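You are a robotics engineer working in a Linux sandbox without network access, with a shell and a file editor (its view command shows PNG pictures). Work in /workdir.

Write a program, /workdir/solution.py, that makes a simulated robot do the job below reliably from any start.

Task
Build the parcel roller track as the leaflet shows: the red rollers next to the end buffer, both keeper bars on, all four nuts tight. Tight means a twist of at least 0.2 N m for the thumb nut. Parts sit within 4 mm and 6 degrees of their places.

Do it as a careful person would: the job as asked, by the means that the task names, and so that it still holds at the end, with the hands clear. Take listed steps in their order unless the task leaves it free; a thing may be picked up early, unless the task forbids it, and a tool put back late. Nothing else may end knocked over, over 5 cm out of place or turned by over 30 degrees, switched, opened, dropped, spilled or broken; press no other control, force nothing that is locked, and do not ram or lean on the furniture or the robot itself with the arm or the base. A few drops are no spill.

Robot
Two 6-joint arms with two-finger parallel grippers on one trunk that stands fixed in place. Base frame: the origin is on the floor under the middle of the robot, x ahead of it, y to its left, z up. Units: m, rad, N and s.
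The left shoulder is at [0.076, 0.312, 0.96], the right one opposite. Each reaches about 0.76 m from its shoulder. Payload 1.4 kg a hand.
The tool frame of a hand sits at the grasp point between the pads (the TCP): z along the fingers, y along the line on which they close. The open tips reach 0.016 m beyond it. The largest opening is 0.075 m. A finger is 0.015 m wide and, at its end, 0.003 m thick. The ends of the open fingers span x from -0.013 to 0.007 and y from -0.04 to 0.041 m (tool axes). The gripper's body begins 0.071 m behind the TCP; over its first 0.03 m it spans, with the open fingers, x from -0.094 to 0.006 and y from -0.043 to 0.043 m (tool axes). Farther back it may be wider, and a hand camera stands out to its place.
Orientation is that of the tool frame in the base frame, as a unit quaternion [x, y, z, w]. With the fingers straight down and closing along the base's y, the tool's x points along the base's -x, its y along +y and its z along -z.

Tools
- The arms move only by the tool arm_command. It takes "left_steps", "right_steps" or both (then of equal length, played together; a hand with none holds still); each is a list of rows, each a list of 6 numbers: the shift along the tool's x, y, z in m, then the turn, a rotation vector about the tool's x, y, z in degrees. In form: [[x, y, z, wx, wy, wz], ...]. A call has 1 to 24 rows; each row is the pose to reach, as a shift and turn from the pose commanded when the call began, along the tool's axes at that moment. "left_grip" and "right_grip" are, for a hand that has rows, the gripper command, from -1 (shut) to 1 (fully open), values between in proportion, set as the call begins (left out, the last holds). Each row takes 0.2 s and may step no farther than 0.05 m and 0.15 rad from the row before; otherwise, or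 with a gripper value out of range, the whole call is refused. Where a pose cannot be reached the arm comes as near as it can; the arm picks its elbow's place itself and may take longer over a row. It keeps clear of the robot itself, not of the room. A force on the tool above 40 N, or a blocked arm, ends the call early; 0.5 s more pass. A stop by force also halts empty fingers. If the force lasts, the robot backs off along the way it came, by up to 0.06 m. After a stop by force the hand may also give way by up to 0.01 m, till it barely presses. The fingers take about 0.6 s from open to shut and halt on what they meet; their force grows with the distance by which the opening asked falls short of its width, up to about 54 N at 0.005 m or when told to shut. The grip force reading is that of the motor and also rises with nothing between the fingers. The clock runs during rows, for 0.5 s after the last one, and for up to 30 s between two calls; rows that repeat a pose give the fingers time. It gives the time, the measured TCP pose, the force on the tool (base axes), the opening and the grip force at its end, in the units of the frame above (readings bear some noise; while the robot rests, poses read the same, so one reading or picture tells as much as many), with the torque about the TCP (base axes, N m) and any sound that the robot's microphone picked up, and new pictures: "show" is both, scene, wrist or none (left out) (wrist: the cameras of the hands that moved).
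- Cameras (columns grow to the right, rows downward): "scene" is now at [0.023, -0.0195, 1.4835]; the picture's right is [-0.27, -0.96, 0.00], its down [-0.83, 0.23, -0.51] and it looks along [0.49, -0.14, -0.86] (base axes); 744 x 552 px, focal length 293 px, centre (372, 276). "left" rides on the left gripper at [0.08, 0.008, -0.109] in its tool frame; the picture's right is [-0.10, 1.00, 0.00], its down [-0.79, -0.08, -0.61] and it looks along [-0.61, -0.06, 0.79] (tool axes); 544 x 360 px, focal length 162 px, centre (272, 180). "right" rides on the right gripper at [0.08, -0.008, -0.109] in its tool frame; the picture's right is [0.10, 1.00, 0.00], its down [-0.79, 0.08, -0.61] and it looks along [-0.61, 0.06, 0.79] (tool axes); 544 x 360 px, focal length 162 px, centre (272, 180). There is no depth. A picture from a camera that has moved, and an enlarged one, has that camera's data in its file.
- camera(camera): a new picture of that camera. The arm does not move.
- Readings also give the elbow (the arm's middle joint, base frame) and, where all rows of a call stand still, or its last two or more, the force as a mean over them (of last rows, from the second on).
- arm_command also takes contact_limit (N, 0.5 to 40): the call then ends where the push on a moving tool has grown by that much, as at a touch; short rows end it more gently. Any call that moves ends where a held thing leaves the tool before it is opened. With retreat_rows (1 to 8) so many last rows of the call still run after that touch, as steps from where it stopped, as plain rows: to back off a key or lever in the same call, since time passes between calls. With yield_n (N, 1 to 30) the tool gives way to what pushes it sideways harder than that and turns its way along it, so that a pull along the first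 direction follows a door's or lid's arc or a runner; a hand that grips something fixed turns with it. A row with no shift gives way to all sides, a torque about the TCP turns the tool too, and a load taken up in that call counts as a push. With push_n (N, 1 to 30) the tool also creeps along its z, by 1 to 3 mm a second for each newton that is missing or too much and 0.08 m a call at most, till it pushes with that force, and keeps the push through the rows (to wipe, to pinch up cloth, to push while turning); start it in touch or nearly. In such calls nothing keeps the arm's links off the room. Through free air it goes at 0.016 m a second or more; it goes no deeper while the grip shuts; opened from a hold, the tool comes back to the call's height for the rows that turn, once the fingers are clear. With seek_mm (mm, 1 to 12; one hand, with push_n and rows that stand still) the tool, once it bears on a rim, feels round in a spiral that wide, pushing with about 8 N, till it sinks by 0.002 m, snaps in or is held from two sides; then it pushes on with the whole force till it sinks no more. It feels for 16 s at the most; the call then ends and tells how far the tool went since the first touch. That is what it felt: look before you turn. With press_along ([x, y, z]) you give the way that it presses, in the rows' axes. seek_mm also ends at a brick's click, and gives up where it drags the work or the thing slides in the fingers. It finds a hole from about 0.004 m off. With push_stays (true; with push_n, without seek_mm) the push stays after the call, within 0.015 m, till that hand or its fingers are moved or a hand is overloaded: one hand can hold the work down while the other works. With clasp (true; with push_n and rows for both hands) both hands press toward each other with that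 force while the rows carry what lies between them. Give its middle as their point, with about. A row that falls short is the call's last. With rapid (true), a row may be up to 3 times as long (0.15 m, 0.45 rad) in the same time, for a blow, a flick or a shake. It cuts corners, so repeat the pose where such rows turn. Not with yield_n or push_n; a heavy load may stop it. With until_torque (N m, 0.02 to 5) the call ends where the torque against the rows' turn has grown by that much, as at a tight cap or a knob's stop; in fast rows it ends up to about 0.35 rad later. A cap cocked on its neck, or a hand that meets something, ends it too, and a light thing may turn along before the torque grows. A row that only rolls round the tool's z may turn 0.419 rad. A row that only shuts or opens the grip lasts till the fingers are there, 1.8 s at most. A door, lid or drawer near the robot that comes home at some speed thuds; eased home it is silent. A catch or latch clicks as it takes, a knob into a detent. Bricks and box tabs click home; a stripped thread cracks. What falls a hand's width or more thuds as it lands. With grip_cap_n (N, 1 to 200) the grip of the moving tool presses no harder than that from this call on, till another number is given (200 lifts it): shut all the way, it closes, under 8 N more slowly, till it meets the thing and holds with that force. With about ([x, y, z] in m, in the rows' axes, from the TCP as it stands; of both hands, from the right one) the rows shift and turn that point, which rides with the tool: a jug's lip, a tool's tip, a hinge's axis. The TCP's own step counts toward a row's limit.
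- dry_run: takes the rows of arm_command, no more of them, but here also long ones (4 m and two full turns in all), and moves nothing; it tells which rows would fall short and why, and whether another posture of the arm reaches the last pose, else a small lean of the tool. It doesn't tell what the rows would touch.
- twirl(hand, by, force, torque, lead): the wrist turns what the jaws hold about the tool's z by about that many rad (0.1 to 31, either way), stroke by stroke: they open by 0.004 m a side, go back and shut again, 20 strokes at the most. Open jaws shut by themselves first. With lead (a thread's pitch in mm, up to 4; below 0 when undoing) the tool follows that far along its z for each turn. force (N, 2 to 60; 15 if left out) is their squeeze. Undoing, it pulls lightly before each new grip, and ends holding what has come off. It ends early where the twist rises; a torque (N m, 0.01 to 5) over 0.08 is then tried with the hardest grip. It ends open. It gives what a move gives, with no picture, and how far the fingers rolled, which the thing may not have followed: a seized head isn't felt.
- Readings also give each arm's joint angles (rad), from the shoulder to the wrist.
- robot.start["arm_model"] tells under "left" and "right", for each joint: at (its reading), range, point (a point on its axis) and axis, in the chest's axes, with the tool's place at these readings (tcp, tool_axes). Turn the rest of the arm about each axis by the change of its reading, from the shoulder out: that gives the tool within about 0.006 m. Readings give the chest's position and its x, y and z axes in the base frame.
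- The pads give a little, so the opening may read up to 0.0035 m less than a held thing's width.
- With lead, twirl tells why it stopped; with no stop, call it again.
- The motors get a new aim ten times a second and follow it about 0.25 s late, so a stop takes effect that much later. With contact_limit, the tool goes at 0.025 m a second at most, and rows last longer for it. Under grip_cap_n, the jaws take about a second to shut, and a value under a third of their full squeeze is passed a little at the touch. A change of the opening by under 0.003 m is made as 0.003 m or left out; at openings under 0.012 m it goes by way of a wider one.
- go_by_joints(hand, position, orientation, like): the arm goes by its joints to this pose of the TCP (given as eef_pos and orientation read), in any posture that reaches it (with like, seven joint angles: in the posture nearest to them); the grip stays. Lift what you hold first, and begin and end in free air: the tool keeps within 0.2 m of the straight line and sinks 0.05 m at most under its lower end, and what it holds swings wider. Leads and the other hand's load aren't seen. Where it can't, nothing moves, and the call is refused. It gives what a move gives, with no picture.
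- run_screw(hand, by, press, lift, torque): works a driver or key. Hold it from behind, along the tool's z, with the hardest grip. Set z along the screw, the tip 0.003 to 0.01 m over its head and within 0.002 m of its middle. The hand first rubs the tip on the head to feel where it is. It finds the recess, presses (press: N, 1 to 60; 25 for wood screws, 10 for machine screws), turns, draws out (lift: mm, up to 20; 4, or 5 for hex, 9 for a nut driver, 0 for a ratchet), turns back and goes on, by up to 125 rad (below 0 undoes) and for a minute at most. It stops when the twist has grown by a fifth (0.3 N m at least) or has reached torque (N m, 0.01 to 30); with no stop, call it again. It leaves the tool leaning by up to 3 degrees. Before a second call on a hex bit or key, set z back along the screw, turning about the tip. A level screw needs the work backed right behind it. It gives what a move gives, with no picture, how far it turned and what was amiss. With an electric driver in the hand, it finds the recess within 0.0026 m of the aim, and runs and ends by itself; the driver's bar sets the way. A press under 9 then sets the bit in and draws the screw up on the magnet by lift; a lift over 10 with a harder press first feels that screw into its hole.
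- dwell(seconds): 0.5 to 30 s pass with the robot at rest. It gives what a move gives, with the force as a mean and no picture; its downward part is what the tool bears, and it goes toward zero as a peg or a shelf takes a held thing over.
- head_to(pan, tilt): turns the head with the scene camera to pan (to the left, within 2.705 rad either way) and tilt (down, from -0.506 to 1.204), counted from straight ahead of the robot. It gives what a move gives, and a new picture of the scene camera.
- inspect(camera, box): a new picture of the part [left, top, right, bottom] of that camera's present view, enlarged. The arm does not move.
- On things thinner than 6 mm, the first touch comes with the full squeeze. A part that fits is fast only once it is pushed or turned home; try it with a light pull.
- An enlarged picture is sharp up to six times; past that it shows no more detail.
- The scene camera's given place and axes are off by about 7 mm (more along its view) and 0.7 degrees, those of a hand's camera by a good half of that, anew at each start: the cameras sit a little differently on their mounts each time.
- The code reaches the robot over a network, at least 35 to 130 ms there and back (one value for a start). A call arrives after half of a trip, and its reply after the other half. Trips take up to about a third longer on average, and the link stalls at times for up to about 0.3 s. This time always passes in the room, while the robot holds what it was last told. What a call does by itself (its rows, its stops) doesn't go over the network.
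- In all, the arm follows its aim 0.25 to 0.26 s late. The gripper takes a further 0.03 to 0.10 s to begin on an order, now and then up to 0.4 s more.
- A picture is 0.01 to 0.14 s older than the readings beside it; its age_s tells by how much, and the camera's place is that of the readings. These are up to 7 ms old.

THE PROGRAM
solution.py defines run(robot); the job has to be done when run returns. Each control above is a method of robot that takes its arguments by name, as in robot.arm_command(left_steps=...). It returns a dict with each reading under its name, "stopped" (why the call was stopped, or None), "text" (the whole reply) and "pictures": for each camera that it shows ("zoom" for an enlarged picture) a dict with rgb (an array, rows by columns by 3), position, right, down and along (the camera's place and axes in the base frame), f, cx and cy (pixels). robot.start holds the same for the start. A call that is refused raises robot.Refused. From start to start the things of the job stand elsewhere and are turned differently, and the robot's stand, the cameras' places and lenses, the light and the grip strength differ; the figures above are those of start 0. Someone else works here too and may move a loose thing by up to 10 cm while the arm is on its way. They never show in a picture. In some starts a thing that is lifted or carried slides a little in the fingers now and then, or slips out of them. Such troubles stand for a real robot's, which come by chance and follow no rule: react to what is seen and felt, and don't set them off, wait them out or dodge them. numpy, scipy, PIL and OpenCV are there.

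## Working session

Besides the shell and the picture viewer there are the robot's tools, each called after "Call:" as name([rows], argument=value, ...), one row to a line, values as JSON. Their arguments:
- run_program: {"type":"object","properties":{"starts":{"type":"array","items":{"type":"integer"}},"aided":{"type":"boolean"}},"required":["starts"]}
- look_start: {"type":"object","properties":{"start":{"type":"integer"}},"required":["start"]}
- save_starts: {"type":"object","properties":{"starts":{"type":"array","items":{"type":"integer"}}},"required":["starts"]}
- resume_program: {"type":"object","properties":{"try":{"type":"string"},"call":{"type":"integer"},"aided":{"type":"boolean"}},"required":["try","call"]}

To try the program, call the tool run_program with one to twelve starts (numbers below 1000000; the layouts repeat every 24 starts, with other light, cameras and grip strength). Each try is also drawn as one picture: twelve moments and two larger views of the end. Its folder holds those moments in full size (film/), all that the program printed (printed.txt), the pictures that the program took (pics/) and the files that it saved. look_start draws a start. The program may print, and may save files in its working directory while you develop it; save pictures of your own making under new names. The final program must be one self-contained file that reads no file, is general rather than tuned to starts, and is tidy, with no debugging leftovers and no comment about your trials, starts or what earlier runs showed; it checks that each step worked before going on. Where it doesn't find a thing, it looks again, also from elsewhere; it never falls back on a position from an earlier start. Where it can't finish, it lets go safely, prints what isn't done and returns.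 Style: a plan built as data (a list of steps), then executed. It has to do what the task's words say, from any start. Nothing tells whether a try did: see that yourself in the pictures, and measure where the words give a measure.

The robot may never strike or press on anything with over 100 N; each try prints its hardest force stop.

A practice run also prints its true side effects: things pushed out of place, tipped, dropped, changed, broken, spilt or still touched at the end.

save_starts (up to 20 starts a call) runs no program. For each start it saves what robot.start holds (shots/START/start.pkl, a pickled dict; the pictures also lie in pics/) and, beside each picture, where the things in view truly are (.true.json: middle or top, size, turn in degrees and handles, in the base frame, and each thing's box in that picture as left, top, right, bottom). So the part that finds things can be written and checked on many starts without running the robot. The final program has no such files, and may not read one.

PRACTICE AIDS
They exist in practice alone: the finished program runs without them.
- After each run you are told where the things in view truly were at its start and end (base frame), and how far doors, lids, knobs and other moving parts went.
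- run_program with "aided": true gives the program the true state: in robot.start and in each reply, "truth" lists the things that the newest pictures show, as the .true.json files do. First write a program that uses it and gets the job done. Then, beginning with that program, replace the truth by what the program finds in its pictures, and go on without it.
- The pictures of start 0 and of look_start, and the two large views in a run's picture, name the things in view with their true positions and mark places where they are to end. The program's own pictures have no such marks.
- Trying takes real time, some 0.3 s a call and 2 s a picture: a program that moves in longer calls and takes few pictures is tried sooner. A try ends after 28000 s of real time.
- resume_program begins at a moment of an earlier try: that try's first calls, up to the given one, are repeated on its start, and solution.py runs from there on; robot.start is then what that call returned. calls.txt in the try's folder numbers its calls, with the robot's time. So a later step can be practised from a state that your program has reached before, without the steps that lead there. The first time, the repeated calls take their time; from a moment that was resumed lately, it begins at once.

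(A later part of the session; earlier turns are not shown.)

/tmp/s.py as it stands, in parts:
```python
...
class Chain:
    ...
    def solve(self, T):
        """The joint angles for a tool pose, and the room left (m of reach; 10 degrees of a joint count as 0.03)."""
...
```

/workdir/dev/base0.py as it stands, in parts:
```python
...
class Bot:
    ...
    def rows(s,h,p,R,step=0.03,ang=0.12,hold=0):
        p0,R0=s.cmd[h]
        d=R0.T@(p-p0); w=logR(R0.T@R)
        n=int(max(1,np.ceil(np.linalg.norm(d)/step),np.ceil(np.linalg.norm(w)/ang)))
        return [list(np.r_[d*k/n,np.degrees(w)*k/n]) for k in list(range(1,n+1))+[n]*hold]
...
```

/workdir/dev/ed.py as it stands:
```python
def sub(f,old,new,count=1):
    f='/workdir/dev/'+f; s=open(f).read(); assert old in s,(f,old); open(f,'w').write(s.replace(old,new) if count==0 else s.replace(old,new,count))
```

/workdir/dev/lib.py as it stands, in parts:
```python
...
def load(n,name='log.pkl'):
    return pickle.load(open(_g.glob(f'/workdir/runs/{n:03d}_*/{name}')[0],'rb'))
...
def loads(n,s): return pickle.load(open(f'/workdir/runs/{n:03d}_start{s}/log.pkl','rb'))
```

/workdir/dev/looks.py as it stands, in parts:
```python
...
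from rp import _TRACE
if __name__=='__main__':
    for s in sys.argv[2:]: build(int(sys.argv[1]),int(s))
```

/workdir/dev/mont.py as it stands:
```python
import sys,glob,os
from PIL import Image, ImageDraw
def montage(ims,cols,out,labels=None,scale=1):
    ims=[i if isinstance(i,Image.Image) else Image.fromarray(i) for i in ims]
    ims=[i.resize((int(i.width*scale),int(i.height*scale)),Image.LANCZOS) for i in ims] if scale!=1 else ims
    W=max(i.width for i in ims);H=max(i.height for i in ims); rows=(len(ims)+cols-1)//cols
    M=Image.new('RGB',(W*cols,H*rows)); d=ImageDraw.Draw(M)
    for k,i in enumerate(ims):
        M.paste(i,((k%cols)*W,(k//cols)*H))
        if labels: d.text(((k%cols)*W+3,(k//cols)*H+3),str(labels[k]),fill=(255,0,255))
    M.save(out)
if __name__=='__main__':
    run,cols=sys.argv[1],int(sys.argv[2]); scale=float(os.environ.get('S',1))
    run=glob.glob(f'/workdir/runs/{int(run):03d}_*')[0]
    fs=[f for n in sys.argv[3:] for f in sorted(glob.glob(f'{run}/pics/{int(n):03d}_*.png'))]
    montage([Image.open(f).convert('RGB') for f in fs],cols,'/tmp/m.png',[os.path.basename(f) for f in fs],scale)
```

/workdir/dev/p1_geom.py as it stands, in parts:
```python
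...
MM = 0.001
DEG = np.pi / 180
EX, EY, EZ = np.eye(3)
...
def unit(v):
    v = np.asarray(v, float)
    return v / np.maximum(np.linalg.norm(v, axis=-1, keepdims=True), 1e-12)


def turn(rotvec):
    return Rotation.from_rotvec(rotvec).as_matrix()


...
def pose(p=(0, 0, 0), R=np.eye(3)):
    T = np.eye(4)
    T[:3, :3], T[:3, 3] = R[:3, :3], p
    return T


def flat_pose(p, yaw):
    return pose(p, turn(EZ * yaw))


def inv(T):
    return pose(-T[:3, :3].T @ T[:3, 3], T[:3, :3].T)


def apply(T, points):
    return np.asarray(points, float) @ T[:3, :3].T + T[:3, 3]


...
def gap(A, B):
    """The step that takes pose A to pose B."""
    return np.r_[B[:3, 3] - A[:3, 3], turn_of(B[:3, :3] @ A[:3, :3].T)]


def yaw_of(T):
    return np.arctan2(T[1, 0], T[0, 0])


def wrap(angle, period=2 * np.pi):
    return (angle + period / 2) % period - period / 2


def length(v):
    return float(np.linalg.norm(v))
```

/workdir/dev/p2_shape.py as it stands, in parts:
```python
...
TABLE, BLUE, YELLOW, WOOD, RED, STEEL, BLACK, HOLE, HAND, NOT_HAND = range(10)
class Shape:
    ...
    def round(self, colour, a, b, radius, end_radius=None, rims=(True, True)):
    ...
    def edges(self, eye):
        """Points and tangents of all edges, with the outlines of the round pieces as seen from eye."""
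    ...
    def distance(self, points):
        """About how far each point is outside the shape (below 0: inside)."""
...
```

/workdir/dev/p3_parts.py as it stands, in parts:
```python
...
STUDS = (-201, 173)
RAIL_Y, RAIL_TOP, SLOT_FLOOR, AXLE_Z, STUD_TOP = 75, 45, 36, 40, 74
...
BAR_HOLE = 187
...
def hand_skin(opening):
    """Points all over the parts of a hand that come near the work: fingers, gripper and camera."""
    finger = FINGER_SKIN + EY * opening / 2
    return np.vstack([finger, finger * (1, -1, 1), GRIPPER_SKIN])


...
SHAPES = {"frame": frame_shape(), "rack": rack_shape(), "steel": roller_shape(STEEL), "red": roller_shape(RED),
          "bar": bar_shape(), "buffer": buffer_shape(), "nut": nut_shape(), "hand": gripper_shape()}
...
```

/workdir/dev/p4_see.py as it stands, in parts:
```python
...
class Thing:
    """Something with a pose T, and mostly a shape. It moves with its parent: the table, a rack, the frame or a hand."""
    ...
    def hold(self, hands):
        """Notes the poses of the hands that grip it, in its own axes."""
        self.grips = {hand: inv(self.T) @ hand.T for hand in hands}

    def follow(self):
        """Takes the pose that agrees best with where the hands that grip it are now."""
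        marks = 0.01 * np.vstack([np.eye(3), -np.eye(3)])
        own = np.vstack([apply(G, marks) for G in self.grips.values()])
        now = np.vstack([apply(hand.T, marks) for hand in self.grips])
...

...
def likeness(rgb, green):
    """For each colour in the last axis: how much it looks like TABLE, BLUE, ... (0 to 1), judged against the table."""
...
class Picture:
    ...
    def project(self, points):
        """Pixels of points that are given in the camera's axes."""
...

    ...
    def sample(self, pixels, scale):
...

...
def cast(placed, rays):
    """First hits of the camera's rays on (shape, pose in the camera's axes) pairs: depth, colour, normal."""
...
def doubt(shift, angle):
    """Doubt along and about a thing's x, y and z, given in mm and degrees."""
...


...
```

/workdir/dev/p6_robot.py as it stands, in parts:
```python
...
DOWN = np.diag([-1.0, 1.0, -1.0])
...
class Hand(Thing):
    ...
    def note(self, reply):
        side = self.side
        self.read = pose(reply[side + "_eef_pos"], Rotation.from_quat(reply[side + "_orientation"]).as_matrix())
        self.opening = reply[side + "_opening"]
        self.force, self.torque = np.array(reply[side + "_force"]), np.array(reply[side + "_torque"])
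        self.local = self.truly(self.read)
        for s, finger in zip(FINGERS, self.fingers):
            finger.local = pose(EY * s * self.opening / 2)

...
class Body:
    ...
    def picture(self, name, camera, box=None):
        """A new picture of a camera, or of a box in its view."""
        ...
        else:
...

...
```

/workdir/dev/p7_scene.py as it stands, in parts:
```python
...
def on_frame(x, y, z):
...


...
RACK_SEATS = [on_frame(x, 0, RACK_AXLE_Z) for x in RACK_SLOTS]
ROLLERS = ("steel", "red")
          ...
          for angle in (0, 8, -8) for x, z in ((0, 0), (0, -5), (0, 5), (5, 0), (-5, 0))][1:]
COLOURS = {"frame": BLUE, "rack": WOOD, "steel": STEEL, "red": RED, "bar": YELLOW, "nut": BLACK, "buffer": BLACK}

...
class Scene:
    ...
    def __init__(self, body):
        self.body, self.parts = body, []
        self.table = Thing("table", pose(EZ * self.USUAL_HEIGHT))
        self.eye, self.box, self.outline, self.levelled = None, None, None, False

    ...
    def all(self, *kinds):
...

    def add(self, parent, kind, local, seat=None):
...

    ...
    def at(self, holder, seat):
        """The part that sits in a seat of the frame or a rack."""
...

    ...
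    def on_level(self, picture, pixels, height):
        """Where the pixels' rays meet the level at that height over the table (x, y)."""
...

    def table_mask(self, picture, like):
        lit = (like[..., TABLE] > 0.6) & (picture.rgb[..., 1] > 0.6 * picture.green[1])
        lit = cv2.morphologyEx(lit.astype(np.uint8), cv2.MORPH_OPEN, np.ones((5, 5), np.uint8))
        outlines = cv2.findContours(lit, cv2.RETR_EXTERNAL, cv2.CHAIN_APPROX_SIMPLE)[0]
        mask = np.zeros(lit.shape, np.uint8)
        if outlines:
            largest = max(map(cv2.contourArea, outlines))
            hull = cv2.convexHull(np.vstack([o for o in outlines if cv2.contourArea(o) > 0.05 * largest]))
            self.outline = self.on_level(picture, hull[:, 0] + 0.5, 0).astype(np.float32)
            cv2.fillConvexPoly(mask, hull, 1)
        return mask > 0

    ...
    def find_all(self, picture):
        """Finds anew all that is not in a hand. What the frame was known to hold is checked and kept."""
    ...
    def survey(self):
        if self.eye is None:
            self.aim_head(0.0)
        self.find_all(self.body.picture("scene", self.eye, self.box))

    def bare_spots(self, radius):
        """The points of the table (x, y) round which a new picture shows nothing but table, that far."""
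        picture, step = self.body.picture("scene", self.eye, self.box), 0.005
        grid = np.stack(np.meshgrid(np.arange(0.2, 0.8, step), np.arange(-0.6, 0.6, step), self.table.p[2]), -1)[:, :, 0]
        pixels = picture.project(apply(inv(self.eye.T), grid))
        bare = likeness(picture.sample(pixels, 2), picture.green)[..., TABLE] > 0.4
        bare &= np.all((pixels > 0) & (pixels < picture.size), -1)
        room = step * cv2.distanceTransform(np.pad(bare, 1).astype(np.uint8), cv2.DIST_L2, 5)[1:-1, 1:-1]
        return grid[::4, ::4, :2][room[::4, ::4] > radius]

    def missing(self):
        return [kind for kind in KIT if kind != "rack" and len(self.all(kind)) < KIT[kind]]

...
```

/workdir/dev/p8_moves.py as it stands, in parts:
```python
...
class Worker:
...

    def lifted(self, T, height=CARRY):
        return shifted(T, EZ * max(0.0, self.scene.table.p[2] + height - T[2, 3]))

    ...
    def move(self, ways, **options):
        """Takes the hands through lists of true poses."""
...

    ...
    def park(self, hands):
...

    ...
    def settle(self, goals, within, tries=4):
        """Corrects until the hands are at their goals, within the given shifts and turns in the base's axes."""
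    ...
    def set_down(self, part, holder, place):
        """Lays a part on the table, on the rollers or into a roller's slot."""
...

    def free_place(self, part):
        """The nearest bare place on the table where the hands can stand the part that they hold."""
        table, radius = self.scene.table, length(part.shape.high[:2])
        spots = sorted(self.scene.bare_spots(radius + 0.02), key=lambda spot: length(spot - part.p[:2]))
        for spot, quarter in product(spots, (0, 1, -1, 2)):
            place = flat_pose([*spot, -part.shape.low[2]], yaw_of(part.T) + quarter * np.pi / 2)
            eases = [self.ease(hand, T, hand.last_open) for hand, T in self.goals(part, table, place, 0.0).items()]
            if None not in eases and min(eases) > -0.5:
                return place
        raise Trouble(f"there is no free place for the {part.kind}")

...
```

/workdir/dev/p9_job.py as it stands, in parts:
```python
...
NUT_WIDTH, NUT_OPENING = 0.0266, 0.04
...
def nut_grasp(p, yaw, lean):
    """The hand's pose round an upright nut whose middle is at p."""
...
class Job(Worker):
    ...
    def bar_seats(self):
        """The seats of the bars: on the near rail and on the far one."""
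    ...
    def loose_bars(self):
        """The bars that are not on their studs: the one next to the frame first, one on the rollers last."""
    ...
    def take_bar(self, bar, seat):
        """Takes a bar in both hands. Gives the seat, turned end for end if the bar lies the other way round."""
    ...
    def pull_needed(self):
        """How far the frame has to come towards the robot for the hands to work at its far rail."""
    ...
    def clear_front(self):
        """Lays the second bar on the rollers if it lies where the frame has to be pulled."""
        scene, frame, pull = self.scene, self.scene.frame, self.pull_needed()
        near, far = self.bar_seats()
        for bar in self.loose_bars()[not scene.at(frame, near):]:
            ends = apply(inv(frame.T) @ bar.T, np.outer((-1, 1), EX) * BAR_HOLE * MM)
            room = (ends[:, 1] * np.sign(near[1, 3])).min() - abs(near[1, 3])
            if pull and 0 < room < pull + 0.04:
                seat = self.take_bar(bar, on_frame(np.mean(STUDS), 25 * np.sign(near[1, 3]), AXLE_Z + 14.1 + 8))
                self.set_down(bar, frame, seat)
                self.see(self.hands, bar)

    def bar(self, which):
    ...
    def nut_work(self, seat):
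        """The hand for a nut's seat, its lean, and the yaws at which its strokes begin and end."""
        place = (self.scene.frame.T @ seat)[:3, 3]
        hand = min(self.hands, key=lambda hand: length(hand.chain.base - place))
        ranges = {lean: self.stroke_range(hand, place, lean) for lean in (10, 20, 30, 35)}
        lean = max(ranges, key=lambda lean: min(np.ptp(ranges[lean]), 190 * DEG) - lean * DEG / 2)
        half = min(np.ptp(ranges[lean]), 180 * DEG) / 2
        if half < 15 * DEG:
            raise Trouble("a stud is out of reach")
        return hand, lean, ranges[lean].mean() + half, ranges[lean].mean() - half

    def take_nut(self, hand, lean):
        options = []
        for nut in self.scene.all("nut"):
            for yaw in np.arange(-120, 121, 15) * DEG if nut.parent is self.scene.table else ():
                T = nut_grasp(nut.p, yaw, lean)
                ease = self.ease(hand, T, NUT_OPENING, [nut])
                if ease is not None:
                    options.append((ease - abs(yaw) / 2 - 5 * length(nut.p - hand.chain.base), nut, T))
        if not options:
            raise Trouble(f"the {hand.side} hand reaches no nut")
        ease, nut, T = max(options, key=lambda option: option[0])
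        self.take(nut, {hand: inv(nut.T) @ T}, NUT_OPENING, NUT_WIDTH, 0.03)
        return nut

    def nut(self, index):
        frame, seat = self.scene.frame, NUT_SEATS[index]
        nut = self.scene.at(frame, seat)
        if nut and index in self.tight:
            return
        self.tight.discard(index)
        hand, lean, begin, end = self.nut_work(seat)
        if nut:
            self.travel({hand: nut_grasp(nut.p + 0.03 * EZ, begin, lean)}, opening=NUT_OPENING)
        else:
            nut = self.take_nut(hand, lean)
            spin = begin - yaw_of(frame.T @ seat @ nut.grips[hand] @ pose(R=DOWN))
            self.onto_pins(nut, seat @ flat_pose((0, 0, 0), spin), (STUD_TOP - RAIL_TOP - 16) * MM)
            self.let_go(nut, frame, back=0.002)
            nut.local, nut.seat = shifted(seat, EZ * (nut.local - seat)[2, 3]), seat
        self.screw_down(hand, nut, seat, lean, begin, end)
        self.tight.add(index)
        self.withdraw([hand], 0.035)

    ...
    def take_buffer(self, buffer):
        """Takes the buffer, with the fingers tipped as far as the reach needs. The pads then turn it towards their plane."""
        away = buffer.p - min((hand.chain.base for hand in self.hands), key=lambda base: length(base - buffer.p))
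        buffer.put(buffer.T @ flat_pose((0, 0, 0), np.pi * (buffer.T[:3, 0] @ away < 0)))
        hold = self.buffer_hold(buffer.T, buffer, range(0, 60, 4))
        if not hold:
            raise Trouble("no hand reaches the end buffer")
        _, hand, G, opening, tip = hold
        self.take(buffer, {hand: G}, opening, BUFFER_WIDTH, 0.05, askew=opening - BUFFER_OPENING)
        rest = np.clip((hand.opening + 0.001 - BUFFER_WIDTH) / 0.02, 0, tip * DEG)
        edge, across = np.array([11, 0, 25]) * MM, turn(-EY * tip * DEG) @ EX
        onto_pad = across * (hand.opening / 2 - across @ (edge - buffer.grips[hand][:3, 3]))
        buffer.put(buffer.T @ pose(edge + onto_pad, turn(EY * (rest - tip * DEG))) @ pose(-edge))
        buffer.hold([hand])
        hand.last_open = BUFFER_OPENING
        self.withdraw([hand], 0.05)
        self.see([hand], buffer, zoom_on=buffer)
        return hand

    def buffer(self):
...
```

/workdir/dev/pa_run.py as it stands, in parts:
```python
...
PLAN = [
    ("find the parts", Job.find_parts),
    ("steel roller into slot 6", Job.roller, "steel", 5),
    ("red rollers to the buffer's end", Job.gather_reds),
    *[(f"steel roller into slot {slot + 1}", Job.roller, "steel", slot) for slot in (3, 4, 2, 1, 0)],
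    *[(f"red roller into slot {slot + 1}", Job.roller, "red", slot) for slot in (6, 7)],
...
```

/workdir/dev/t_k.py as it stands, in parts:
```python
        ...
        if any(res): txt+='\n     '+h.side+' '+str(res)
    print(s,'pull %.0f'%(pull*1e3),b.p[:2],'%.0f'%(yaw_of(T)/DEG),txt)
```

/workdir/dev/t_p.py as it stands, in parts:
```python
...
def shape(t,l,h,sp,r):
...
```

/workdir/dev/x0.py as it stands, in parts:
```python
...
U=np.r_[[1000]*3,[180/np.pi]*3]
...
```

```bash
cd /workdir/dev; export OMP_NUM_THREADS=1 OPENBLAS_NUM_THREADS=1; python3 - <<'E'
from lib import *
W=pickle.load(open('worlds.pkl','rb'))
for s in range(12):
    w=W[s]; st=loads(7,s)['start']
    f=[T for k,T in w[1] if k=='frame'][0]
    print(s,'chest',np.round(st['chest position'],3),'edge x %.3f'%w[2][:,0].min(),'y %.2f %.2f'%(w[2][:,1].min(),w[2][:,1].max()),'frame %.3f %.3f %.0f'%(*f[:2,3],yaw_of(f)/DEG))
    print('     ',' '.join('%s(%.0f %.0f %.0f)'%(k[:3],*(1e3*(T-f)[:2,3]),wrap(yaw_of(T)-yaw_of(f),np.pi)/DEG) for k,T in w[1] if k in('rack','bar','buffer')),' '.join('n(%.0f %.0f)'%tuple(1e3*(T-f)[:2,3]) for k,T in w[1] if k=='nut'),''.join(k[0] for k,T in sorted(w[1],key=lambda e:-e[1][1,3]) if k in ROLLERS))
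E
```

```text
0 chest [-0.   -0.    0.96] edge x 0.316 y -0.74 0.52 frame 0.544 -0.114 -90
      rac(24 373 -10) rac(93 -355 13) bar(-123 13 -4) bar(-182 28 -3) buf(143 -185 -80) n(-134 365) n(-152 -295) n(-147 280) n(-87 -297) ssrssrss
1 chest [-0.    0.    0.96] edge x 0.300 y -0.65 0.59 frame 0.533 -0.044 -90
      rac(28 350 -27) rac(-7 -376 -17) bar(-122 59 -3) bar(-181 6 -4) buf(153 -156 68) n(-134 332) n(-170 -302) n(-168 -230) n(-189 262) ssrssrss
2 chest [-0.   -0.    0.96] edge x 0.293 y -0.66 0.55 frame 0.523 -0.052 -90
      rac(-35 -364 30) rac(13 371 -30) bar(-167 15 1) bar(-118 6 -1) buf(139 -13 -79) n(-186 -332) n(-188 -234) n(-172 333) n(-171 254) ssrssrss
3 chest [-0.   -0.    0.96] edge x 0.317 y -0.74 0.52 frame 0.547 -0.108 -90
      rac(12 -372 6) rac(26 325 4) bar(-123 27 3) bar(-180 4 -2) buf(148 -155 48) n(-198 -340) n(-123 352) n(-154 -246) n(-181 261) ssrssrss
4 chest [0.   0.   0.96] edge x 0.311 y -0.78 0.49 frame 0.542 -0.133 -90
      rac(-5 -354 -6) rac(105 361 -2) bar(-168 18 2) bar(-115 4 0) buf(120 -262 -85) n(-141 -338) n(-160 -226) n(-89 252) n(-96 359) ssrssrss
5 chest [-0.   -0.    0.96] edge x 0.297 y -0.72 0.52 frame 0.535 -0.104 -90
      rac(-16 -350 -5) rac(5 365 24) bar(-134 9 1) bar(-192 -1 -2) buf(113 -115 88) n(-177 -297) n(-169 -244) n(-183 299) n(-184 232) ssrssrss
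6 chest [-0.   -0.    0.96] edge x 0.303 y -0.68 0.58 frame 0.544 -0.057 -90
      rac(42 -349 2) rac(40 371 -19) bar(-123 4 2) bar(-179 -2 -5) buf(171 -83 84) n(-194 -238) n(-109 -254) n(-95 270) n(-168 337) ssrssrss
7 chest [-0.    0.    0.96] edge x 0.307 y -0.74 0.51 frame 0.543 -0.117 -90
      rac(23 -378 -21) rac(36 353 -33) bar(-181 47 -1) bar(-130 23 -1) buf(180 -199 86) n(-178 -293) n(-122 -224) n(-122 260) n(-135 320) ssrssrss
8 chest [ 0.   -0.    0.96] edge x 0.303 y -0.78 0.44 frame 0.525 -0.169 -90
      rac(15 -342 -5) rac(-5 326 9) bar(-145 -9 -3) bar(-188 77 0) buf(124 -164 -76) n(-160 -358) n(-165 -256) n(-133 265) n(-172 353) ssrssrss
9 chest [0.   0.   0.96] edge x 0.314 y -0.83 0.44 frame 0.544 -0.197 -90
      rac(55 384 26) rac(31 -329 9) bar(-127 16 -2) bar(-183 -2 4) buf(149 -93 89) n(-123 -224) n(-116 -340) n(-91 270) n(-181 331) ssrssrss
10 chest [-0.    0.    0.96] edge x 0.312 y -0.61 0.64 frame 0.539 0.003 -90
      rac(2 332 -4) rac(73 -375 -14) bar(-119 -2 2) bar(-178 41 -1) buf(158 -165 -55) n(-120 319) n(-101 -247) n(-165 -254) n(-193 280) ssrssrss
11 chest [ 0.   -0.    0.96] edge x 0.352 y -0.66 0.57 frame 0.590 -0.051 -91
      rac(-44 -371 -15) rac(13 387 -29) bar(-123 19 3) bar(-192 20 0) buf(158 -159 -72) n(-227 -226) n(-143 301) n(-164 -218) n(-194 324) ssrssrss
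```

```bash
cd /workdir/dev; export OMP_NUM_THREADS=1 OPENBLAS_NUM_THREADS=1; cat > sim.py <<'E'
"""Kinematic dry run of the whole plan on known and on random layouts: reach and collisions along all rows."""
from lib import *
import sys,time,io,contextlib
W=pickle.load(open('worlds.pkl','rb')); START=loads(7,0)['start']
def layout(n):
    if n<12: return [(k,T) for k,T in W[n][1]]
    r=np.random.default_rng(n); U=r.uniform
    fx=U(0.52,0.55) if r.random()<0.85 else U(0.55,0.59); f=np.array([fx,U(-0.2,0.02)]); out=[('frame',flat_pose([*f,0.74],-np.pi/2))]
    def place(kind,x,y,yaw,z):
        for _ in range(500):
            T=flat_pose([*(f+[U(*x)*MM,U(*y)*MM]),0.74+z],U(*yaw)*DEG); P=apply(T,SHAPES[kind].points)
            if all(SHAPES[k].distance(apply(inv(O),P)*(1,1,0)+(0,0,0.005*(k in('frame','rack')))).min()>0.015 for k,O in out): break
        out.append((kind,T)); return T
    racks=[place('rack',(-45,105),(325,390),(-123,-60),0),place('rack',(-45,105),(-390,-325),(-123,-60),0)]
    place('bar',(-145,-115),(-10,60),(86,94),0.008); place('bar',(-195,-165),(-10,80),(85,95),0.008)
    place('buffer',(110,180),(-265,-10),(-45,45),0.025)
    for y in ((220,280),(290,365),(-280,-220),(-365,-290)): place('nut',(-200,-85),y,(0,0),0.009)
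    for T,kinds in zip(racks,('ssrs','srss')):
        for seat,k in zip(RACK_SEATS,kinds): out.append(({'s':'steel','r':'red'}[k],T@seat))
    return out
class Fake:
    class Refused(Exception): pass
    def __init__(s): s.start=START; s.r=dict(START,stopped=None,text=''); s.notes={}; s.calls=0; s.time=0
    def flag(s,k,v): s.notes[s.step,k]=min(v,s.notes.get((s.step,k),1))
    def arm_command(s,**a):
        j=s.job; s.calls+=1; r=s.r=dict(s.r)
        hands=[h for h in j.hands if h.side+'_steps' in a]; base={h:h.aim for h in hands}; n=len(a[hands[0].side+'_steps']); s.time+=0.2*n+0.5
        prev=dict(base); o0={h:h.opening for h in hands}
        for h in hands:
            if h.side+'_grip' in a:
                o=(a[h.side+'_grip']+1)/2*0.075
                if o==0:
                    p=min((p for p in j.scene.parts if p.kind not in('frame','rack')),key=lambda p:p.shape.distance(apply(inv(p.T),[apply(h.T,(0,0,0.008))]))[0])
                    o={'bar':0.0158,'nut':0.026,'buffer':0.0205}.get(p.kind,0.028)
                r[h.side+'_opening']=o
        for i in range(n):
            for h in hands:
                row=np.array(a[h.side+'_steps'][i]); T=base[h]@pose(row[:3],turn(row[3:]*DEG)); g=gap(prev[h],T); prev[h]=T
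                if length(g[:3])>0.05 or length(g[3:])>0.15 and length((T[:3,:3].T@g[3:])[:2])>1e-3: s.flag('row too long',-1)
                room=h.chain.solve(T)[1]
                if room<0.002: s.flag(h.side+' reach',room)
                held=j.held(h); o=r[h.side+'_opening']; o=o+(o0[h]-o)*max(0,1-(i+1)/3)
                if n>1:
                    skin=apply(T,hand_skin(o)); load=apply(T@inv(held.grips[h]),held.shape.edges(np.array([0.3,0.3,1]))[0][::2]) if held else None
                    for p in j.scene.parts:
                        if p.grips or length(p.p-T[:3,3])>0.45: continue
                        for what,P in (('hand',skin),('load',load)):
                            if P is None: continue
                            P=apply(inv(p.T),P); P=P[np.all((P>p.shape.low-0.002)&(P<p.shape.high+0.002),1)]
                            d=p.shape.distance(P).min(initial=1)
                            if d<(0.0003 if what=='hand' else 0.002 if length(g[:2])>0.006 and abs(g[2])<0.5*length(g[:2]) else -1): s.flag(f'{h.side} {what if what=="hand" else held.kind} hits {p.kind}',d)
                    if skin[:,2].min()<0.7405: s.flag('table',skin[:,2].min()-0.74)
                r[h.side+'_eef_pos']=T[:3,3]; r[h.side+'_orientation']=Rotation.from_matrix(T[:3,:3]).as_quat()
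        return r
class Dry(Job):
    def see(s,hands,*parts,zoom_on=None):
        for h in hands: h.calibrated=True
        for p in s.scene.parts:
            if p.grips: p.follow()
    def find_parts(s): s.park(s.hands)
    def screw_down(s,hand,nut,seat,lean,begin,end):
        nut.local=seat; s.settle({hand:nut_grasp(nut.p,begin,lean)},doubt(1,1))
        s.body.move({hand:[nut_grasp(nut.p,y,lean) for y in np.linspace(begin,end,13)]}); s.log.append('%s%d/%.0f'%(hand.side[0],lean,(begin-end)/DEG))
    def take(s,part,grasps,opening,*a,**k):
        if part.kind in('bar','buffer'): s.log.append(part.kind+' '+','.join('%.0f:%.0f'%tuple(Rotation.from_matrix((part.T@G)[:3,:3]@DOWN).as_euler('ZXY')[1:]/DEG) for G in grasps.values()))
        elif part.kind in ROLLERS: s.rollers+=1
        return super().take(part,grasps,opening,*a,**k)
    def pull_frame(s):
        s.log.append('pull %.0f'%(1e3*s.pull_needed())); super().pull_frame()
def world(n,cls=Dry):
    r=Fake(); j=r.job=cls(r); sc=j.scene; j.log=[]; j.rollers=0; r.step=''
    for k,T in layout(n):
        if k not in ROLLERS: sc.parts.append(Thing(k,flat_pose([*T[:2,3],0.74+{'bar':0.008,'nut':0.009,'buffer':0.025}.get(k,0)],yaw_of(T)),sc.table))
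    for k,T in layout(n):
        if k in ROLLERS:
            rack=min(sc.all('rack'),key=lambda q:length(q.p-T[:3,3])); seat=min(RACK_SEATS,key=lambda q:length((rack.T@q-T)[:3,3])); sc.add(rack,k,seat,seat)
    return r,j
def go(n):
    r,j=world(n); t=time.time(); fail=''
    for name,step,*a in PLAN:
        r.step=name
        try: getattr(j,step.__name__)(*a)
        except Trouble as e: fail=f'FAIL {name}: {e}'; break
    print(n,'%.3f %.3f'%tuple(layout(n)[0][1][:2,3]),'rollers',j.rollers,' '.join(j.log),'| %.0fs'%(time.time()-t),fail)
    for (st,k),v in r.notes.items():
        if not ('hand hits' in k and v>-0.002 and ('nut' in k or 'bar' in k) and st.startswith('thumb') and 0): print('      ',st,':',k,'%.1f'%(v*1e3))
if __name__=='__main__':
    for n in eval(sys.argv[1]): go(n)
E
timeout 550 python3 sim.py "range(12)"
```

```text
0 0.544 -0.114 rollers 10 bar 0:-20,0:0 bar 8:0,-8:0 pull 65 bar 0:-20,0:-20 bar 0:-35,0:-20 l10/180 r10/180 l35/135 r10/180 buffer -32:-0 | 13s 
       draw the frame within reach : left hand hits frame -2.3
       draw the frame within reach : left bar hits frame -2.3
       draw the frame within reach : left bar hits steel 1.3
       draw the frame within reach : left bar hits red 1.3
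       draw the frame within reach : right hand hits frame -2.3
       draw the frame within reach : right bar hits frame -2.3
       draw the frame within reach : right bar hits steel 1.3
       draw the frame within reach : right bar hits red 1.3
       far keeper bar : left hand hits frame 0.2
       far keeper bar : right hand hits frame -0.3
1 0.533 -0.044 rollers 10 bar 0:-20,0:0 pull 45 bar 0:-20,0:-20 bar 0:-35,0:-35 l10/180 r10/180 l35/150 r20/155 buffer -32:-20 | 13s 
       near keeper bar : left hand hits frame -0.3
       draw the frame within reach : left hand hits frame -2.3
       draw the frame within reach : left bar hits frame -2.3
       draw the frame within reach : left bar hits steel 1.3
       draw the frame within reach : left bar hits red 1.3
       draw the frame within reach : right hand hits frame -2.3
       draw the frame within reach : right bar hits frame -2.3
       draw the frame within reach : right bar hits steel 1.3
       draw the frame within reach : right bar hits red 1.3
       far keeper bar : left hand hits frame 0.2
       far keeper bar : right hand hits frame 0.2
2 0.523 -0.052 rollers 10 bar -0:-35,0:-10 pull 40 bar 0:-20,0:-20 bar 0:-35,0:-35 l10/180 r10/180 l35/155 r10/180 buffer 36:-0 | 12s 
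       near keeper bar : left hand hits frame 0.2
       near keeper bar : right hand hits frame 0.1
       draw the frame within reach : left hand hits frame -2.3
       draw the frame within reach : left bar hits frame -2.3
       draw the frame within reach : left bar hits steel 1.2
       draw the frame within reach : left bar hits red 1.2
       draw the frame within reach : right hand hits frame -2.3
       draw the frame within reach : right bar hits frame -2.3
       draw the frame within reach : right bar hits steel 1.2
       draw the frame within reach : right bar hits red 1.2
       far keeper bar : left hand hits frame 0.2
       far keeper bar : right hand hits frame 0.2
3 0.547 -0.108 rollers 10 bar 0:-20,0:0 bar 0:0,0:0 pull 70 bar 0:-20,0:-20 bar 0:-35,0:-20 l10/180 r10/180 l30/135 r10/180 buffer -36:-20 | 13s 
       draw the frame within reach : left hand hits frame -2.3
       draw the frame within reach : left bar hits frame -2.3
       draw the frame within reach : left bar hits steel 1.2
       draw the frame within reach : left bar hits red 1.2
       draw the frame within reach : right hand hits frame -2.3
       draw the frame within reach : right bar hits frame -2.3
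       draw the frame within reach : right bar hits steel 1.2
       draw the frame within reach : right bar hits red 1.2
       far keeper bar : left hand hits frame 0.2
       far keeper bar : right hand hits frame -0.3
4 0.542 -0.133 rollers 10 bar 0:-35,0:0 bar 0:-35,0:-25 pull 70 bar 0:-20,0:-20 bar 0:-35,0:-20 l10/180 r10/180 l35/130 r10/180 buffer -28:0 | 13s 
       near keeper bar : left hand hits frame 0.2
       near keeper bar : right hand hits frame -0.2
       draw the frame within reach : left hand hits frame -2.3
       draw the frame within reach : left bar hits frame -2.3
       draw the frame within reach : left bar hits steel 1.3
       draw the frame within reach : left bar hits red 1.3
       draw the frame within reach : right hand hits frame -2.3
       draw the frame within reach : right bar hits frame -2.3
       draw the frame within reach : right bar hits steel 1.3
       draw the frame within reach : right bar hits red 1.3
       far keeper bar : left hand hits frame 0.2
       far keeper bar : right hand hits frame -0.3
5 0.535 -0.104 rollers 10 bar 0:0,0:0 pull 55 bar 0:-20,0:-20 bar 0:-35,0:0 l10/180 r10/180 l35/145 r10/180 buffer -28:-0 | 12s 
       draw the frame within reach : left hand hits frame -2.3
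       draw the frame within reach : left bar hits frame -2.4
       draw the frame within reach : left bar hits steel 1.3
       draw the frame within reach : left bar hits red 1.3
       draw the frame within reach : right hand hits frame -2.3
       draw the frame within reach : right bar hits frame -2.4
       draw the frame within reach : right bar hits steel 1.3
       draw the frame within reach : right bar hits red 1.3
       far keeper bar : left hand hits frame 0.2
6 0.544 -0.057 rollers 10 bar 0:-10,0:0 bar 0:0,0:-25 pull 60 bar 0:-20,0:-20 bar 0:-35,0:-25 l10/180 r10/180 l30/145 r20/165 buffer 44:-0 | 13s 
       near keeper bar : right hand hits frame -0.2
       draw the frame within reach : left hand hits frame -2.3
       draw the frame within reach : left bar hits frame -2.4
       draw the frame within reach : left bar hits steel 1.3
       draw the frame within reach : left bar hits red 1.3
       draw the frame within reach : right hand hits frame -2.3
       draw the frame within reach : right bar hits frame -2.4
       draw the frame within reach : right bar hits steel 1.3
       draw the frame within reach : right bar hits red 1.3
       far keeper bar : left hand hits frame 0.2
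       far keeper bar : right hand hits frame -0.2
7 0.543 -0.117 rollers 10 bar 0:-20,0:0 bar 0:0,0:0 pull 65 bar 0:-20,0:-20 bar 0:-35,0:-20 l10/180 r10/180 l35/135 | 12s FAIL thumb nut 4 on and tight: the right hand reaches no nut
       draw the frame within reach : left hand hits frame -2.3
       draw the frame within reach : left bar hits frame -2.3
       draw the frame within reach : left bar hits steel 1.3
       draw the frame within reach : left bar hits red 1.3
       draw the frame within reach : right hand hits frame -2.3
       draw the frame within reach : right bar hits frame -2.3
       draw the frame within reach : right bar hits steel 1.3
       draw the frame within reach : right bar hits red 1.3
       far keeper bar : left hand hits frame 0.2
       far keeper bar : right hand hits frame -0.3
8 0.525 -0.169 rollers 9 bar 0:-10,0:0 pull 60 bar 0:-20,0:-20 bar 0:-35,0:0 l10/180 r10/180 l35/120 r10/180 buffer -20:-0 | 10s 
       near keeper bar : left hand hits frame 0.1
       draw the frame within reach : left hand hits frame -2.3
       draw the frame within reach : left bar hits frame -2.3
       draw the frame within reach : left bar hits steel 1.3
       draw the frame within reach : left bar hits red 1.3
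       draw the frame within reach : right hand hits frame -2.3
       draw the frame within reach : right bar hits frame -2.3
       draw the frame within reach : right bar hits steel 1.3
       draw the frame within reach : right bar hits red 1.3
       far keeper bar : left hand hits frame 0.2
9 0.544 -0.197 rollers 10 bar 0:-35,0:0 bar 0:-20,0:0 pull 90 bar 0:-20,0:-20 bar 0:-35,0:-20 l10/180 r10/180 l35/115 | 13s FAIL thumb nut 4 on and tight: the right hand reaches no nut
       near keeper bar : left hand hits frame -0.3
       draw the frame within reach : left hand hits frame -2.3
       draw the frame within reach : left bar hits frame -2.3
       draw the frame within reach : left bar hits steel 1.2
       draw the frame within reach : left bar hits red 1.2
       draw the frame within reach : right hand hits frame -2.3
       draw the frame within reach : right bar hits frame -2.3
       draw the frame within reach : right bar hits steel 1.2
       draw the frame within reach : right bar hits red 1.2
       far keeper bar : left hand hits frame 0.2
       far keeper bar : right hand hits frame -0.3
10 0.539 0.003 rollers 10 bar 0:0,0:-25 pull 50 bar 0:-20,0:-20 bar 0:-35,0:-35 l10/180 r10/180 l20/155 r30/150 buffer 40:-10 | 12s 
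       near keeper bar : right hand hits frame -0.2
       draw the frame within reach : left hand hits frame -2.3
       draw the frame within reach : left bar hits frame -2.3
       draw the frame within reach : left bar hits steel 1.3
       draw the frame within reach : left bar hits red 1.3
       draw the frame within reach : right hand hits frame -2.3
       draw the frame within reach : right bar hits frame -2.3
       draw the frame within reach : right bar hits steel 1.3
       draw the frame within reach : right bar hits red 1.3
       far keeper bar : left hand hits frame 0.2
       far keeper bar : right hand hits frame 0.2
11 0.590 -0.051 rollers 10 bar 0:-35,0:-35 bar 8:-10,-8:0 pull 105 bar 0:-20,0:-20 bar 0:-35,-0:-30 l10/180 r10/180 l30/145 | 12s FAIL thumb nut 4 on and tight: the right hand reaches no nut
       near keeper bar : left hand hits frame 0.1
       draw the frame within reach : left hand hits frame -2.3
       draw the frame within reach : left bar hits frame -2.3
       draw the frame within reach : left bar hits steel 1.2
       draw the frame within reach : left bar hits red 1.2
       draw the frame within reach : right hand hits frame -2.3
       draw the frame within reach : right bar hits frame -2.3
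       draw the frame within reach : right bar hits steel 1.2
       draw the frame within reach : right bar hits red 1.2
       far keeper bar : left hand hits frame 0.2
       far keeper bar : right hand hits frame -0.1
```

```bash
cd /workdir/dev; export OMP_NUM_THREADS=1 OPENBLAS_NUM_THREADS=1; cat > /tmp/e.py <<'E'
from ed import sub
s=open('p7_scene.py').read(); i=s.index('    def bare_spots'); k=s.index('    def missing')
open('p7_scene.py','w').write(s[:i]+'''    def map_table(self, picture):
        """Notes for each spot how far the table round it is free of all but the known parts."""
        points = apply(inv(self.eye.T) @ self.table.T, SPOTS)
        pixels = picture.project(points)
        bare = likeness(picture.sample(pixels, 2), picture.green)[..., TABLE] > 0.4
        known = np.isfinite(cast(picture.place(self.parts), unit(points).reshape(-1, 3))[0]).reshape(bare.shape)
        bare |= cv2.dilate(known.astype(np.uint8), np.ones((3, 3), np.uint8)) > 0
        bare &= np.all((pixels > 0) & (pixels < picture.size), -1)
        self.space = 0.01 * cv2.distanceTransform(np.pad(bare, 1).astype(np.uint8), cv2.DIST_L2, 5)[1:-1, 1:-1]

    def bare_spots(self, radius):
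        """The points of the table that have nothing within that radius."""
        spots = apply(self.table.T, SPOTS[self.space > radius])
        for part in self.parts:
            if part.parent is self.table:
                spots = spots[part.shape.distance(apply(inv(part.T), spots + 0.01 * EZ)) > radius]
        return spots

'''+s[k:])
sub('p7_scene.py','''        self.find_all(self.body.picture("scene", self.eye, self.box))
''','''        picture = self.body.picture("scene", self.eye, self.box)
        self.find_all(picture)
        self.map_table(picture)
''')
sub('p7_scene.py',"self.eye, self.box, self.outline, self.levelled = None, None, None, False","self.eye, self.box, self.space, self.levelled = None, None, None, False")
sub('p7_scene.py',"            self.outline = self.on_level(picture, hull[:, 0] + 0.5, 0).astype(np.float32)\n","")
sub('p7_scene.py','COLOURS = {','SPOTS = 0.01 * np.mgrid[20:80, -70:70, :1].transpose(1, 2, 3, 0)[:, :, 0]                      # on the table\nCOLOURS = {')
sub('p8_moves.py','''    def free_place(self, part):
        """The nearest bare place on the table where the hands can stand the part that they hold."""
        table, radius = self.scene.table, length(part.shape.high[:2])
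        spots = sorted(self.scene.bare_spots(radius + 0.02), key=lambda spot: length(spot - part.p[:2]))
        for spot, quarter in product(spots, (0, 1, -1, 2)):
            place = flat_pose([*spot, -part.shape.low[2]], yaw_of(part.T) + quarter * np.pi / 2)
''','''    def free_place(self, part, allowed=lambda spot: True):
        """The nearest bare place on the table where the hands can stand the part that they hold."""
        table, radius = self.scene.table, length(part.shape.high[:2])
        spots = sorted(self.scene.bare_spots(radius + 0.02), key=lambda spot: length(spot - part.p))
        for spot, quarter in product(filter(allowed, spots[::3]), (0, 1, -1, 2)):
            place = flat_pose([*spot[:2], -part.shape.low[2]], yaw_of(part.T) + quarter * np.pi / 2)
''')
sub('p9_job.py','''        """Lays the second bar on the rollers if it lies where the frame has to be pulled."""
        scene, frame, pull = self.scene, self.scene.frame, self.pull_needed()
        near, far = self.bar_seats()
        for bar in self.loose_bars()[not scene.at(frame, near):]:
            ends = apply(inv(frame.T) @ bar.T, np.outer((-1, 1), EX) * BAR_HOLE * MM)
            room = (ends[:, 1] * np.sign(near[1, 3])).min() - abs(near[1, 3])
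            if pull and 0 < room < pull + 0.04:
                seat = self.take_bar(bar, on_frame(np.mean(STUDS), 25 * np.sign(near[1, 3]), AXLE_Z + 14.1 + 8))
                self.set_down(bar, frame, seat)
                self.see(self.hands, bar)
''','''        """Moves what lies where the frame has to be pulled: the second bar onto the rollers, nuts to the side."""
        scene, frame, pull = self.scene, self.scene.frame, self.pull_needed()
        near, far = self.bar_seats()

        def berth(points):
            points = np.concatenate([points + (step, 0, 0.01) for step in np.linspace(0, pull, 12)])
            return frame.shape.distance(apply(inv(frame.T), points)).min() if pull else np.inf

        for bar in self.loose_bars()[not scene.at(frame, near):]:
            if bar.parent is scene.table and berth(apply(bar.T, bar.shape.points)) < 0.024:
                seat = self.take_bar(bar, on_frame(np.mean(STUDS), 25 * np.sign(near[1, 3]), AXLE_Z + 14.1 + 8))
                self.set_down(bar, frame, seat)
                self.see(self.hands, bar)
        for nut in self.loose_nuts():
            if berth(nut.p[None]) < 0.032:
                hand = self.nearest_hand(nut.p)
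                self.take_nut(hand, (10, 20, 30), [nut])
                self.set_down(nut, scene.table, self.free_place(nut, lambda spot: berth(spot[None]) > 0.045))
                self.see([hand], nut)
''')
sub('p9_job.py','''        hand = min(self.hands, key=lambda hand: length(hand.chain.base - place))
''','''        hand = self.nearest_hand(place)
''')
sub('p9_job.py','''        away = buffer.p - min((hand.chain.base for hand in self.hands), key=lambda base: length(base - buffer.p))
''','''        away = buffer.p - self.nearest_hand(buffer.p).chain.base
''')
sub('p8_moves.py','''    def lifted(self''','''    def nearest_hand(self, point):
        return min(self.hands, key=lambda hand: length(hand.chain.base - point))

    def lifted(self''')
sub('p9_job.py','''    def take_nut(self, hand, lean):
        options = []
        for nut in self.scene.all("nut"):
            for yaw in np.arange(-120, 121, 15) * DEG if nut.parent is self.scene.table else ():
                T = nut_grasp(nut.p, yaw, lean)
                ease = self.ease(hand, T, NUT_OPENING, [nut])
                if ease is not None:
                    options.append((ease - abs(yaw) / 2 - 5 * length(nut.p - hand.chain.base), nut, T))
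''','''    def loose_nuts(self):
        return [nut for nut in self.scene.all("nut") if nut.parent is self.scene.table]

    def take_nut(self, hand, leans, nuts):
        options = []
        for nut, lean, yaw in product(nuts, leans, np.arange(-135, 136, 15) * DEG):
            T = nut_grasp(nut.p, yaw, lean)
            ease = self.ease(hand, T, NUT_OPENING, [nut])
            if ease is not None:
                options.append((ease - abs(yaw) / 2 - 5 * length(nut.p - hand.chain.base), nut, T))
''')
sub('p9_job.py',"nut = self.take_nut(hand, lean)","nut = self.take_nut(hand, [lean], self.loose_nuts())")
sub('sim.py',"    for k,T in layout(n):\n        if k not in ROLLERS","    f=layout(n)[0][1]; sc.space=np.minimum(SPOTS[...,0]-(f[0,3]-0.235),0.6-abs(SPOTS[...,1]-f[1,3]))\n    for k,T in layout(n):\n        if k not in ROLLERS")
sub('sim.py',"        if not ('hand hits' in k and v>-0.002 and ('nut' in k or 'bar' in k) and st.startswith('thumb') and 0):","        if not (st.startswith('draw') and k.split()[-1] in('frame','steel','red') or 'keeper' in st and 'hand hits frame' in k and v>-0.0006):")
sub('sim.py',"        elif part.kind in ROLLERS","        elif part.kind=='nut': s.log.append('n')\n        elif part.kind in ROLLERS")
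E
PYTHONPATH=. python3 /tmp/e.py; timeout 570 python3 sim.py "[7,9,11,*range(100,135)]"
```

```text
7 0.543 -0.117 rollers 10 bar 0:-20,0:0 n bar 0:0,0:0 pull 65 bar 0:-20,0:-20 bar 0:-35,0:-20 n l10/180 n r10/180 n l35/135 n r10/180 buffer 40:-0 | 14s 
9 0.544 -0.197 rollers 10 bar 0:-35,0:0 n bar 0:-20,0:0 pull 90 bar 0:-20,0:-20 bar 0:-35,0:-20 n l10/180 n r10/180 n l35/115 n r10/180 buffer 32:0 | 14s 
11 0.590 -0.051 rollers 10 bar 0:-35,0:-35 n bar 8:-10,-8:0 pull 105 bar 0:-20,0:-20 bar 0:-35,0:-30 n l10/180 n r10/180 n l30/145 n r20/170 buffer -48:-0 | 14s 
100 0.538 -0.136 rollers 10 bar 0:-35,0:0 n bar 0:0,0:0 pull 65 bar 0:-20,0:-20 bar 0:-35,0:-20 n l10/180 n r10/180 n l35/130 n r10/180 buffer 40:-20 | 14s 
101 0.564 -0.027 rollers 10 bar 0:-20,0:-10 n bar 0:0,0:0 pull 75 bar 0:-20,0:-20 bar 0:-35,0:-35 n l10/180 n r10/180 n l30/150 n r30/155 buffer 40:-0 | 15s 
102 0.538 -0.019 rollers 10 bar 0:0,0:0 pull 50 bar 0:-20,0:-20 bar -0:-35,0:-35 n l10/180 n r10/180 n l30/155 n r20/150 | 12s FAIL end buffer: no hand reaches the end buffer
103 0.527 -0.160 rollers 10 bar 0:0,0:0 pull 60 bar 0:-20,0:-20 bar 0:-35,0:0 n l10/180 n r10/180 n l35/125 n r10/180 buffer -36:-20 | 12s 
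104 0.541 -0.152 rollers 10 bar 0:-35,0:0 bar 0:-10,0:-10 pull 70 bar 0:-20,0:-20 bar 0:-35,0:-20 n l10/180 n r10/180 n l35/125 n r10/180 buffer 32:0 | 15s 
105 0.550 -0.179 rollers 10 bar 0:-35,0:0 bar 0:-20,0:0 pull 90 bar 0:-20,0:-20 bar 0:-35,0:-20 n l10/180 n r10/180 n l35/120 n r10/180 buffer 36:0 | 15s 
106 0.552 -0.173 rollers 10 bar 0:-35,0:0 n bar 0:-20,0:0 pull 90 bar 0:-20,0:-20 bar 0:-35,0:-20 n l10/180 n r10/180 n l35/120 n r10/180 buffer -48:-10 | 14s 
107 0.534 -0.089 rollers 10 bar 0:0,0:0 pull 50 bar 0:-20,0:-20 bar 0:-35,0:-20 n l10/180 n r10/180 n l35/140 n r10/180 buffer -44:-10 | 13s 
108 0.575 -0.174 rollers 10 bar 0:-35,0:0 n bar 0:-35,0:0 pull 115 bar 0:-25,0:-20 bar 0:-35,0:-20 n l10/180 n r10/180 n l35/130 n r10/180 buffer -48:-20 | 14s 
109 0.545 -0.035 rollers 10 bar 0:0,0:0 bar 0:-20,0:-10 pull 60 bar 0:-20,0:-20 bar 0:-35,0:-35 n l10/180 n r10/180 n l30/150 n r20/160 | 13s FAIL end buffer: no hand reaches the end buffer
110 0.570 -0.043 rollers 10 bar 0:-35,0:-20 bar 0:0,0:0 pull 85 bar 0:-20,0:-20 bar 0:-35,0:-30 n l10/180 n r10/180 n l30/150 n r20/170 buffer -44:-0 | 15s 
111 0.525 -0.089 rollers 10 n bar 0:0,0:0 pull 45 bar 0:-20,0:-20 bar 0:-35,0:-20 n l10/180 n r10/180 n l35/140 n r10/180 buffer -40:-20 | 13s 
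112 0.545 -0.024 rollers 10 bar 0:0,0:0 n bar 0:0,0:-20 pull 60 bar 0:-20,0:-20 bar 0:-35,0:-35 n l10/180 n r10/180 n l30/155 n r30/160 buffer 36:-10 | 14s 
113 0.525 -0.168 rollers 10 bar 0:-10,0:0 pull 60 bar 0:-20,0:-20 bar 0:-35,0:0 n l10/180 n r10/180 n l35/120 n r10/180 buffer -32:-0 | 12s 
114 0.524 -0.105 rollers 10 bar 0:0,0:0 pull 45 bar 0:-20,0:-20 bar 0:-35,0:0 n l10/180 n r10/180 n l35/135 n r10/180 buffer -32:-0 | 12s 
115 0.538 -0.080 rollers 10 bar 0:-10,0:0 n bar 0:0,0:0 pull 55 bar 0:-20,0:-20 bar 0:-35,0:-20 n l10/180 n r10/180 n l30/140 n r10/180 buffer -36:-20 | 13s 
116 0.546 0.011 rollers 10 bar 0:0,0:-10 n bar 0:0,0:0 pull 60 bar 0:-20,0:-20 bar 0:-35,0:-35 n l10/180 n r10/180 n l20/160 n r30/150 buffer 44:-0 | 14s 
       end buffer : right hand hits bar -0.5
117 0.556 -0.067 rollers 10 bar 0:-20,0:0 bar 0:0,0:0 pull 70 bar 0:-20,0:-20 bar 0:-35,0:-20 n l10/180 n r10/180 n l35/145 n r10/180 buffer 40:0 | 13s 
118 0.588 -0.139 rollers 10 bar 0:-35,0:0 bar 8:-35,-8:0 pull 115 bar 0:-25,0:-20 bar 0:-35,0:-20 n l10/180 n r10/180 n l35/130 n r10/180 buffer -44:-0 | 14s 
119 0.579 -0.020 rollers 10 bar 0:-35,0:-35 bar 0:0,0:0 pull 90 bar 0:-20,0:-20 bar 0:-35,0:-35 n l10/180 n r10/180 n l35/155 n r30/155 buffer 48:-0 | 12s 
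120 0.552 -0.145 rollers 10 bar 0:-35,0:0 bar 0:-10,0:0 pull 80 bar 0:-20,0:-20 bar 0:-35,0:-20 n l10/180 n r10/180 n l35/130 n r10/180 buffer -40:-0 | 13s 
121 0.529 -0.019 rollers 10 n bar 0:0,0:0 pull 40 bar 0:-20,0:-20 bar 0:-35,0:-35 n l10/180 n r10/180 n l30/155 n r30/155 buffer 32:-0 | 12s 
122 0.525 -0.117 rollers 10 bar 0:-20,0:0 n bar 0:0,0:-20 pull 50 bar 0:-20,0:-20 bar 0:-35,0:-20 n l10/180 n r10/180 n l35/140 n r10/180 buffer -28:-0 | 13s 
123 0.522 -0.152 rollers 9 bar 0:-20,0:0 n bar 0:-35,0:0 pull 55 bar 0:-20,0:-20 bar 0:-35,0:-20 n l10/180 n r10/180 n l35/135 n r10/180 buffer -32:-20 | 12s 
124 0.544 0.013 rollers 10 n n bar 0:0,0:0 pull 55 bar 0:-20,0:-20 bar 0:-35,0:-35 n l10/180 n r10/180 n l20/160 n r30/150 buffer -32:-20 | 13s 
125 0.570 -0.114 rollers 10 bar 0:-35,0:0 bar 0:-10,0:0 pull 90 bar 0:-20,0:-20 bar 0:-35,0:-20 n l10/180 n r10/180 n l35/135 n r10/180 buffer -44:-20 | 13s 
126 0.548 -0.185 rollers 10 bar 0:-35,0:0 bar 0:-20,0:0 pull 90 bar 0:-20,0:-20 bar 0:-35,0:-20 n l10/180 n r10/180 n l35/120 n r10/180 buffer 32:0 | 14s 
127 0.526 -0.134 rollers 10 bar 0:0,0:0 pull 55 bar 0:-20,0:-20 bar 0:-35,0:0 n l10/180 n r10/180 n l35/135 n r10/180 buffer -44:-10 | 12s 
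128 0.534 -0.105 rollers 10 n bar 0:0,0:0 pull 55 bar 0:-20,0:-20 bar 0:-35,0:0 n l10/180 n r10/180 n l30/135 n r10/180 buffer 40:-20 | 13s 
129 0.527 -0.002 rollers 10 bar 0:0,0:0 pull 40 bar 0:-20,0:-20 bar 0:-35,0:-35 n l10/180 n r10/180 n l20/155 n r30/155 buffer -44:-20 | 14s 
130 0.522 -0.133 rollers 10 bar 0:0,0:0 pull 50 bar 0:-20,0:-20 bar 0:-35,0:0 n l10/180 n r10/180 n l35/135 n r10/180 buffer -36:-0 | 12s 
131 0.538 -0.083 rollers 10 n bar 0:0,0:0 pull 55 bar 0:-20,0:-20 bar 0:-35,0:-20 n l10/180 n r10/180 n l30/140 n r10/180 buffer 24:0 | 13s 
132 0.544 -0.036 rollers 10 bar 0:0,0:0 pull 55 bar 0:-20,0:-20 bar 0:-35,0:-35 n l10/180 n r10/180 n l30/150 n r20/155 buffer 48:0 | 13s 
133 0.570 -0.121 rollers 10 bar 0:-35,0:0 n bar 0:-10,0:0 pull 95 bar 0:-20,0:-20 bar 0:-35,0:-20 n l10/180 n r10/180 n l35/135 n r10/180 buffer -44:-20 | 15s 
134 0.570 -0.080 rollers 10 bar 0:-35,0:0 bar 0:0,0:0 pull 85 bar 0:-20,0:-20 bar 0:-35,0:-20 n l10/180 n r10/180 n l30/140 n r10/180 buffer 32:-0 | 14s 
```

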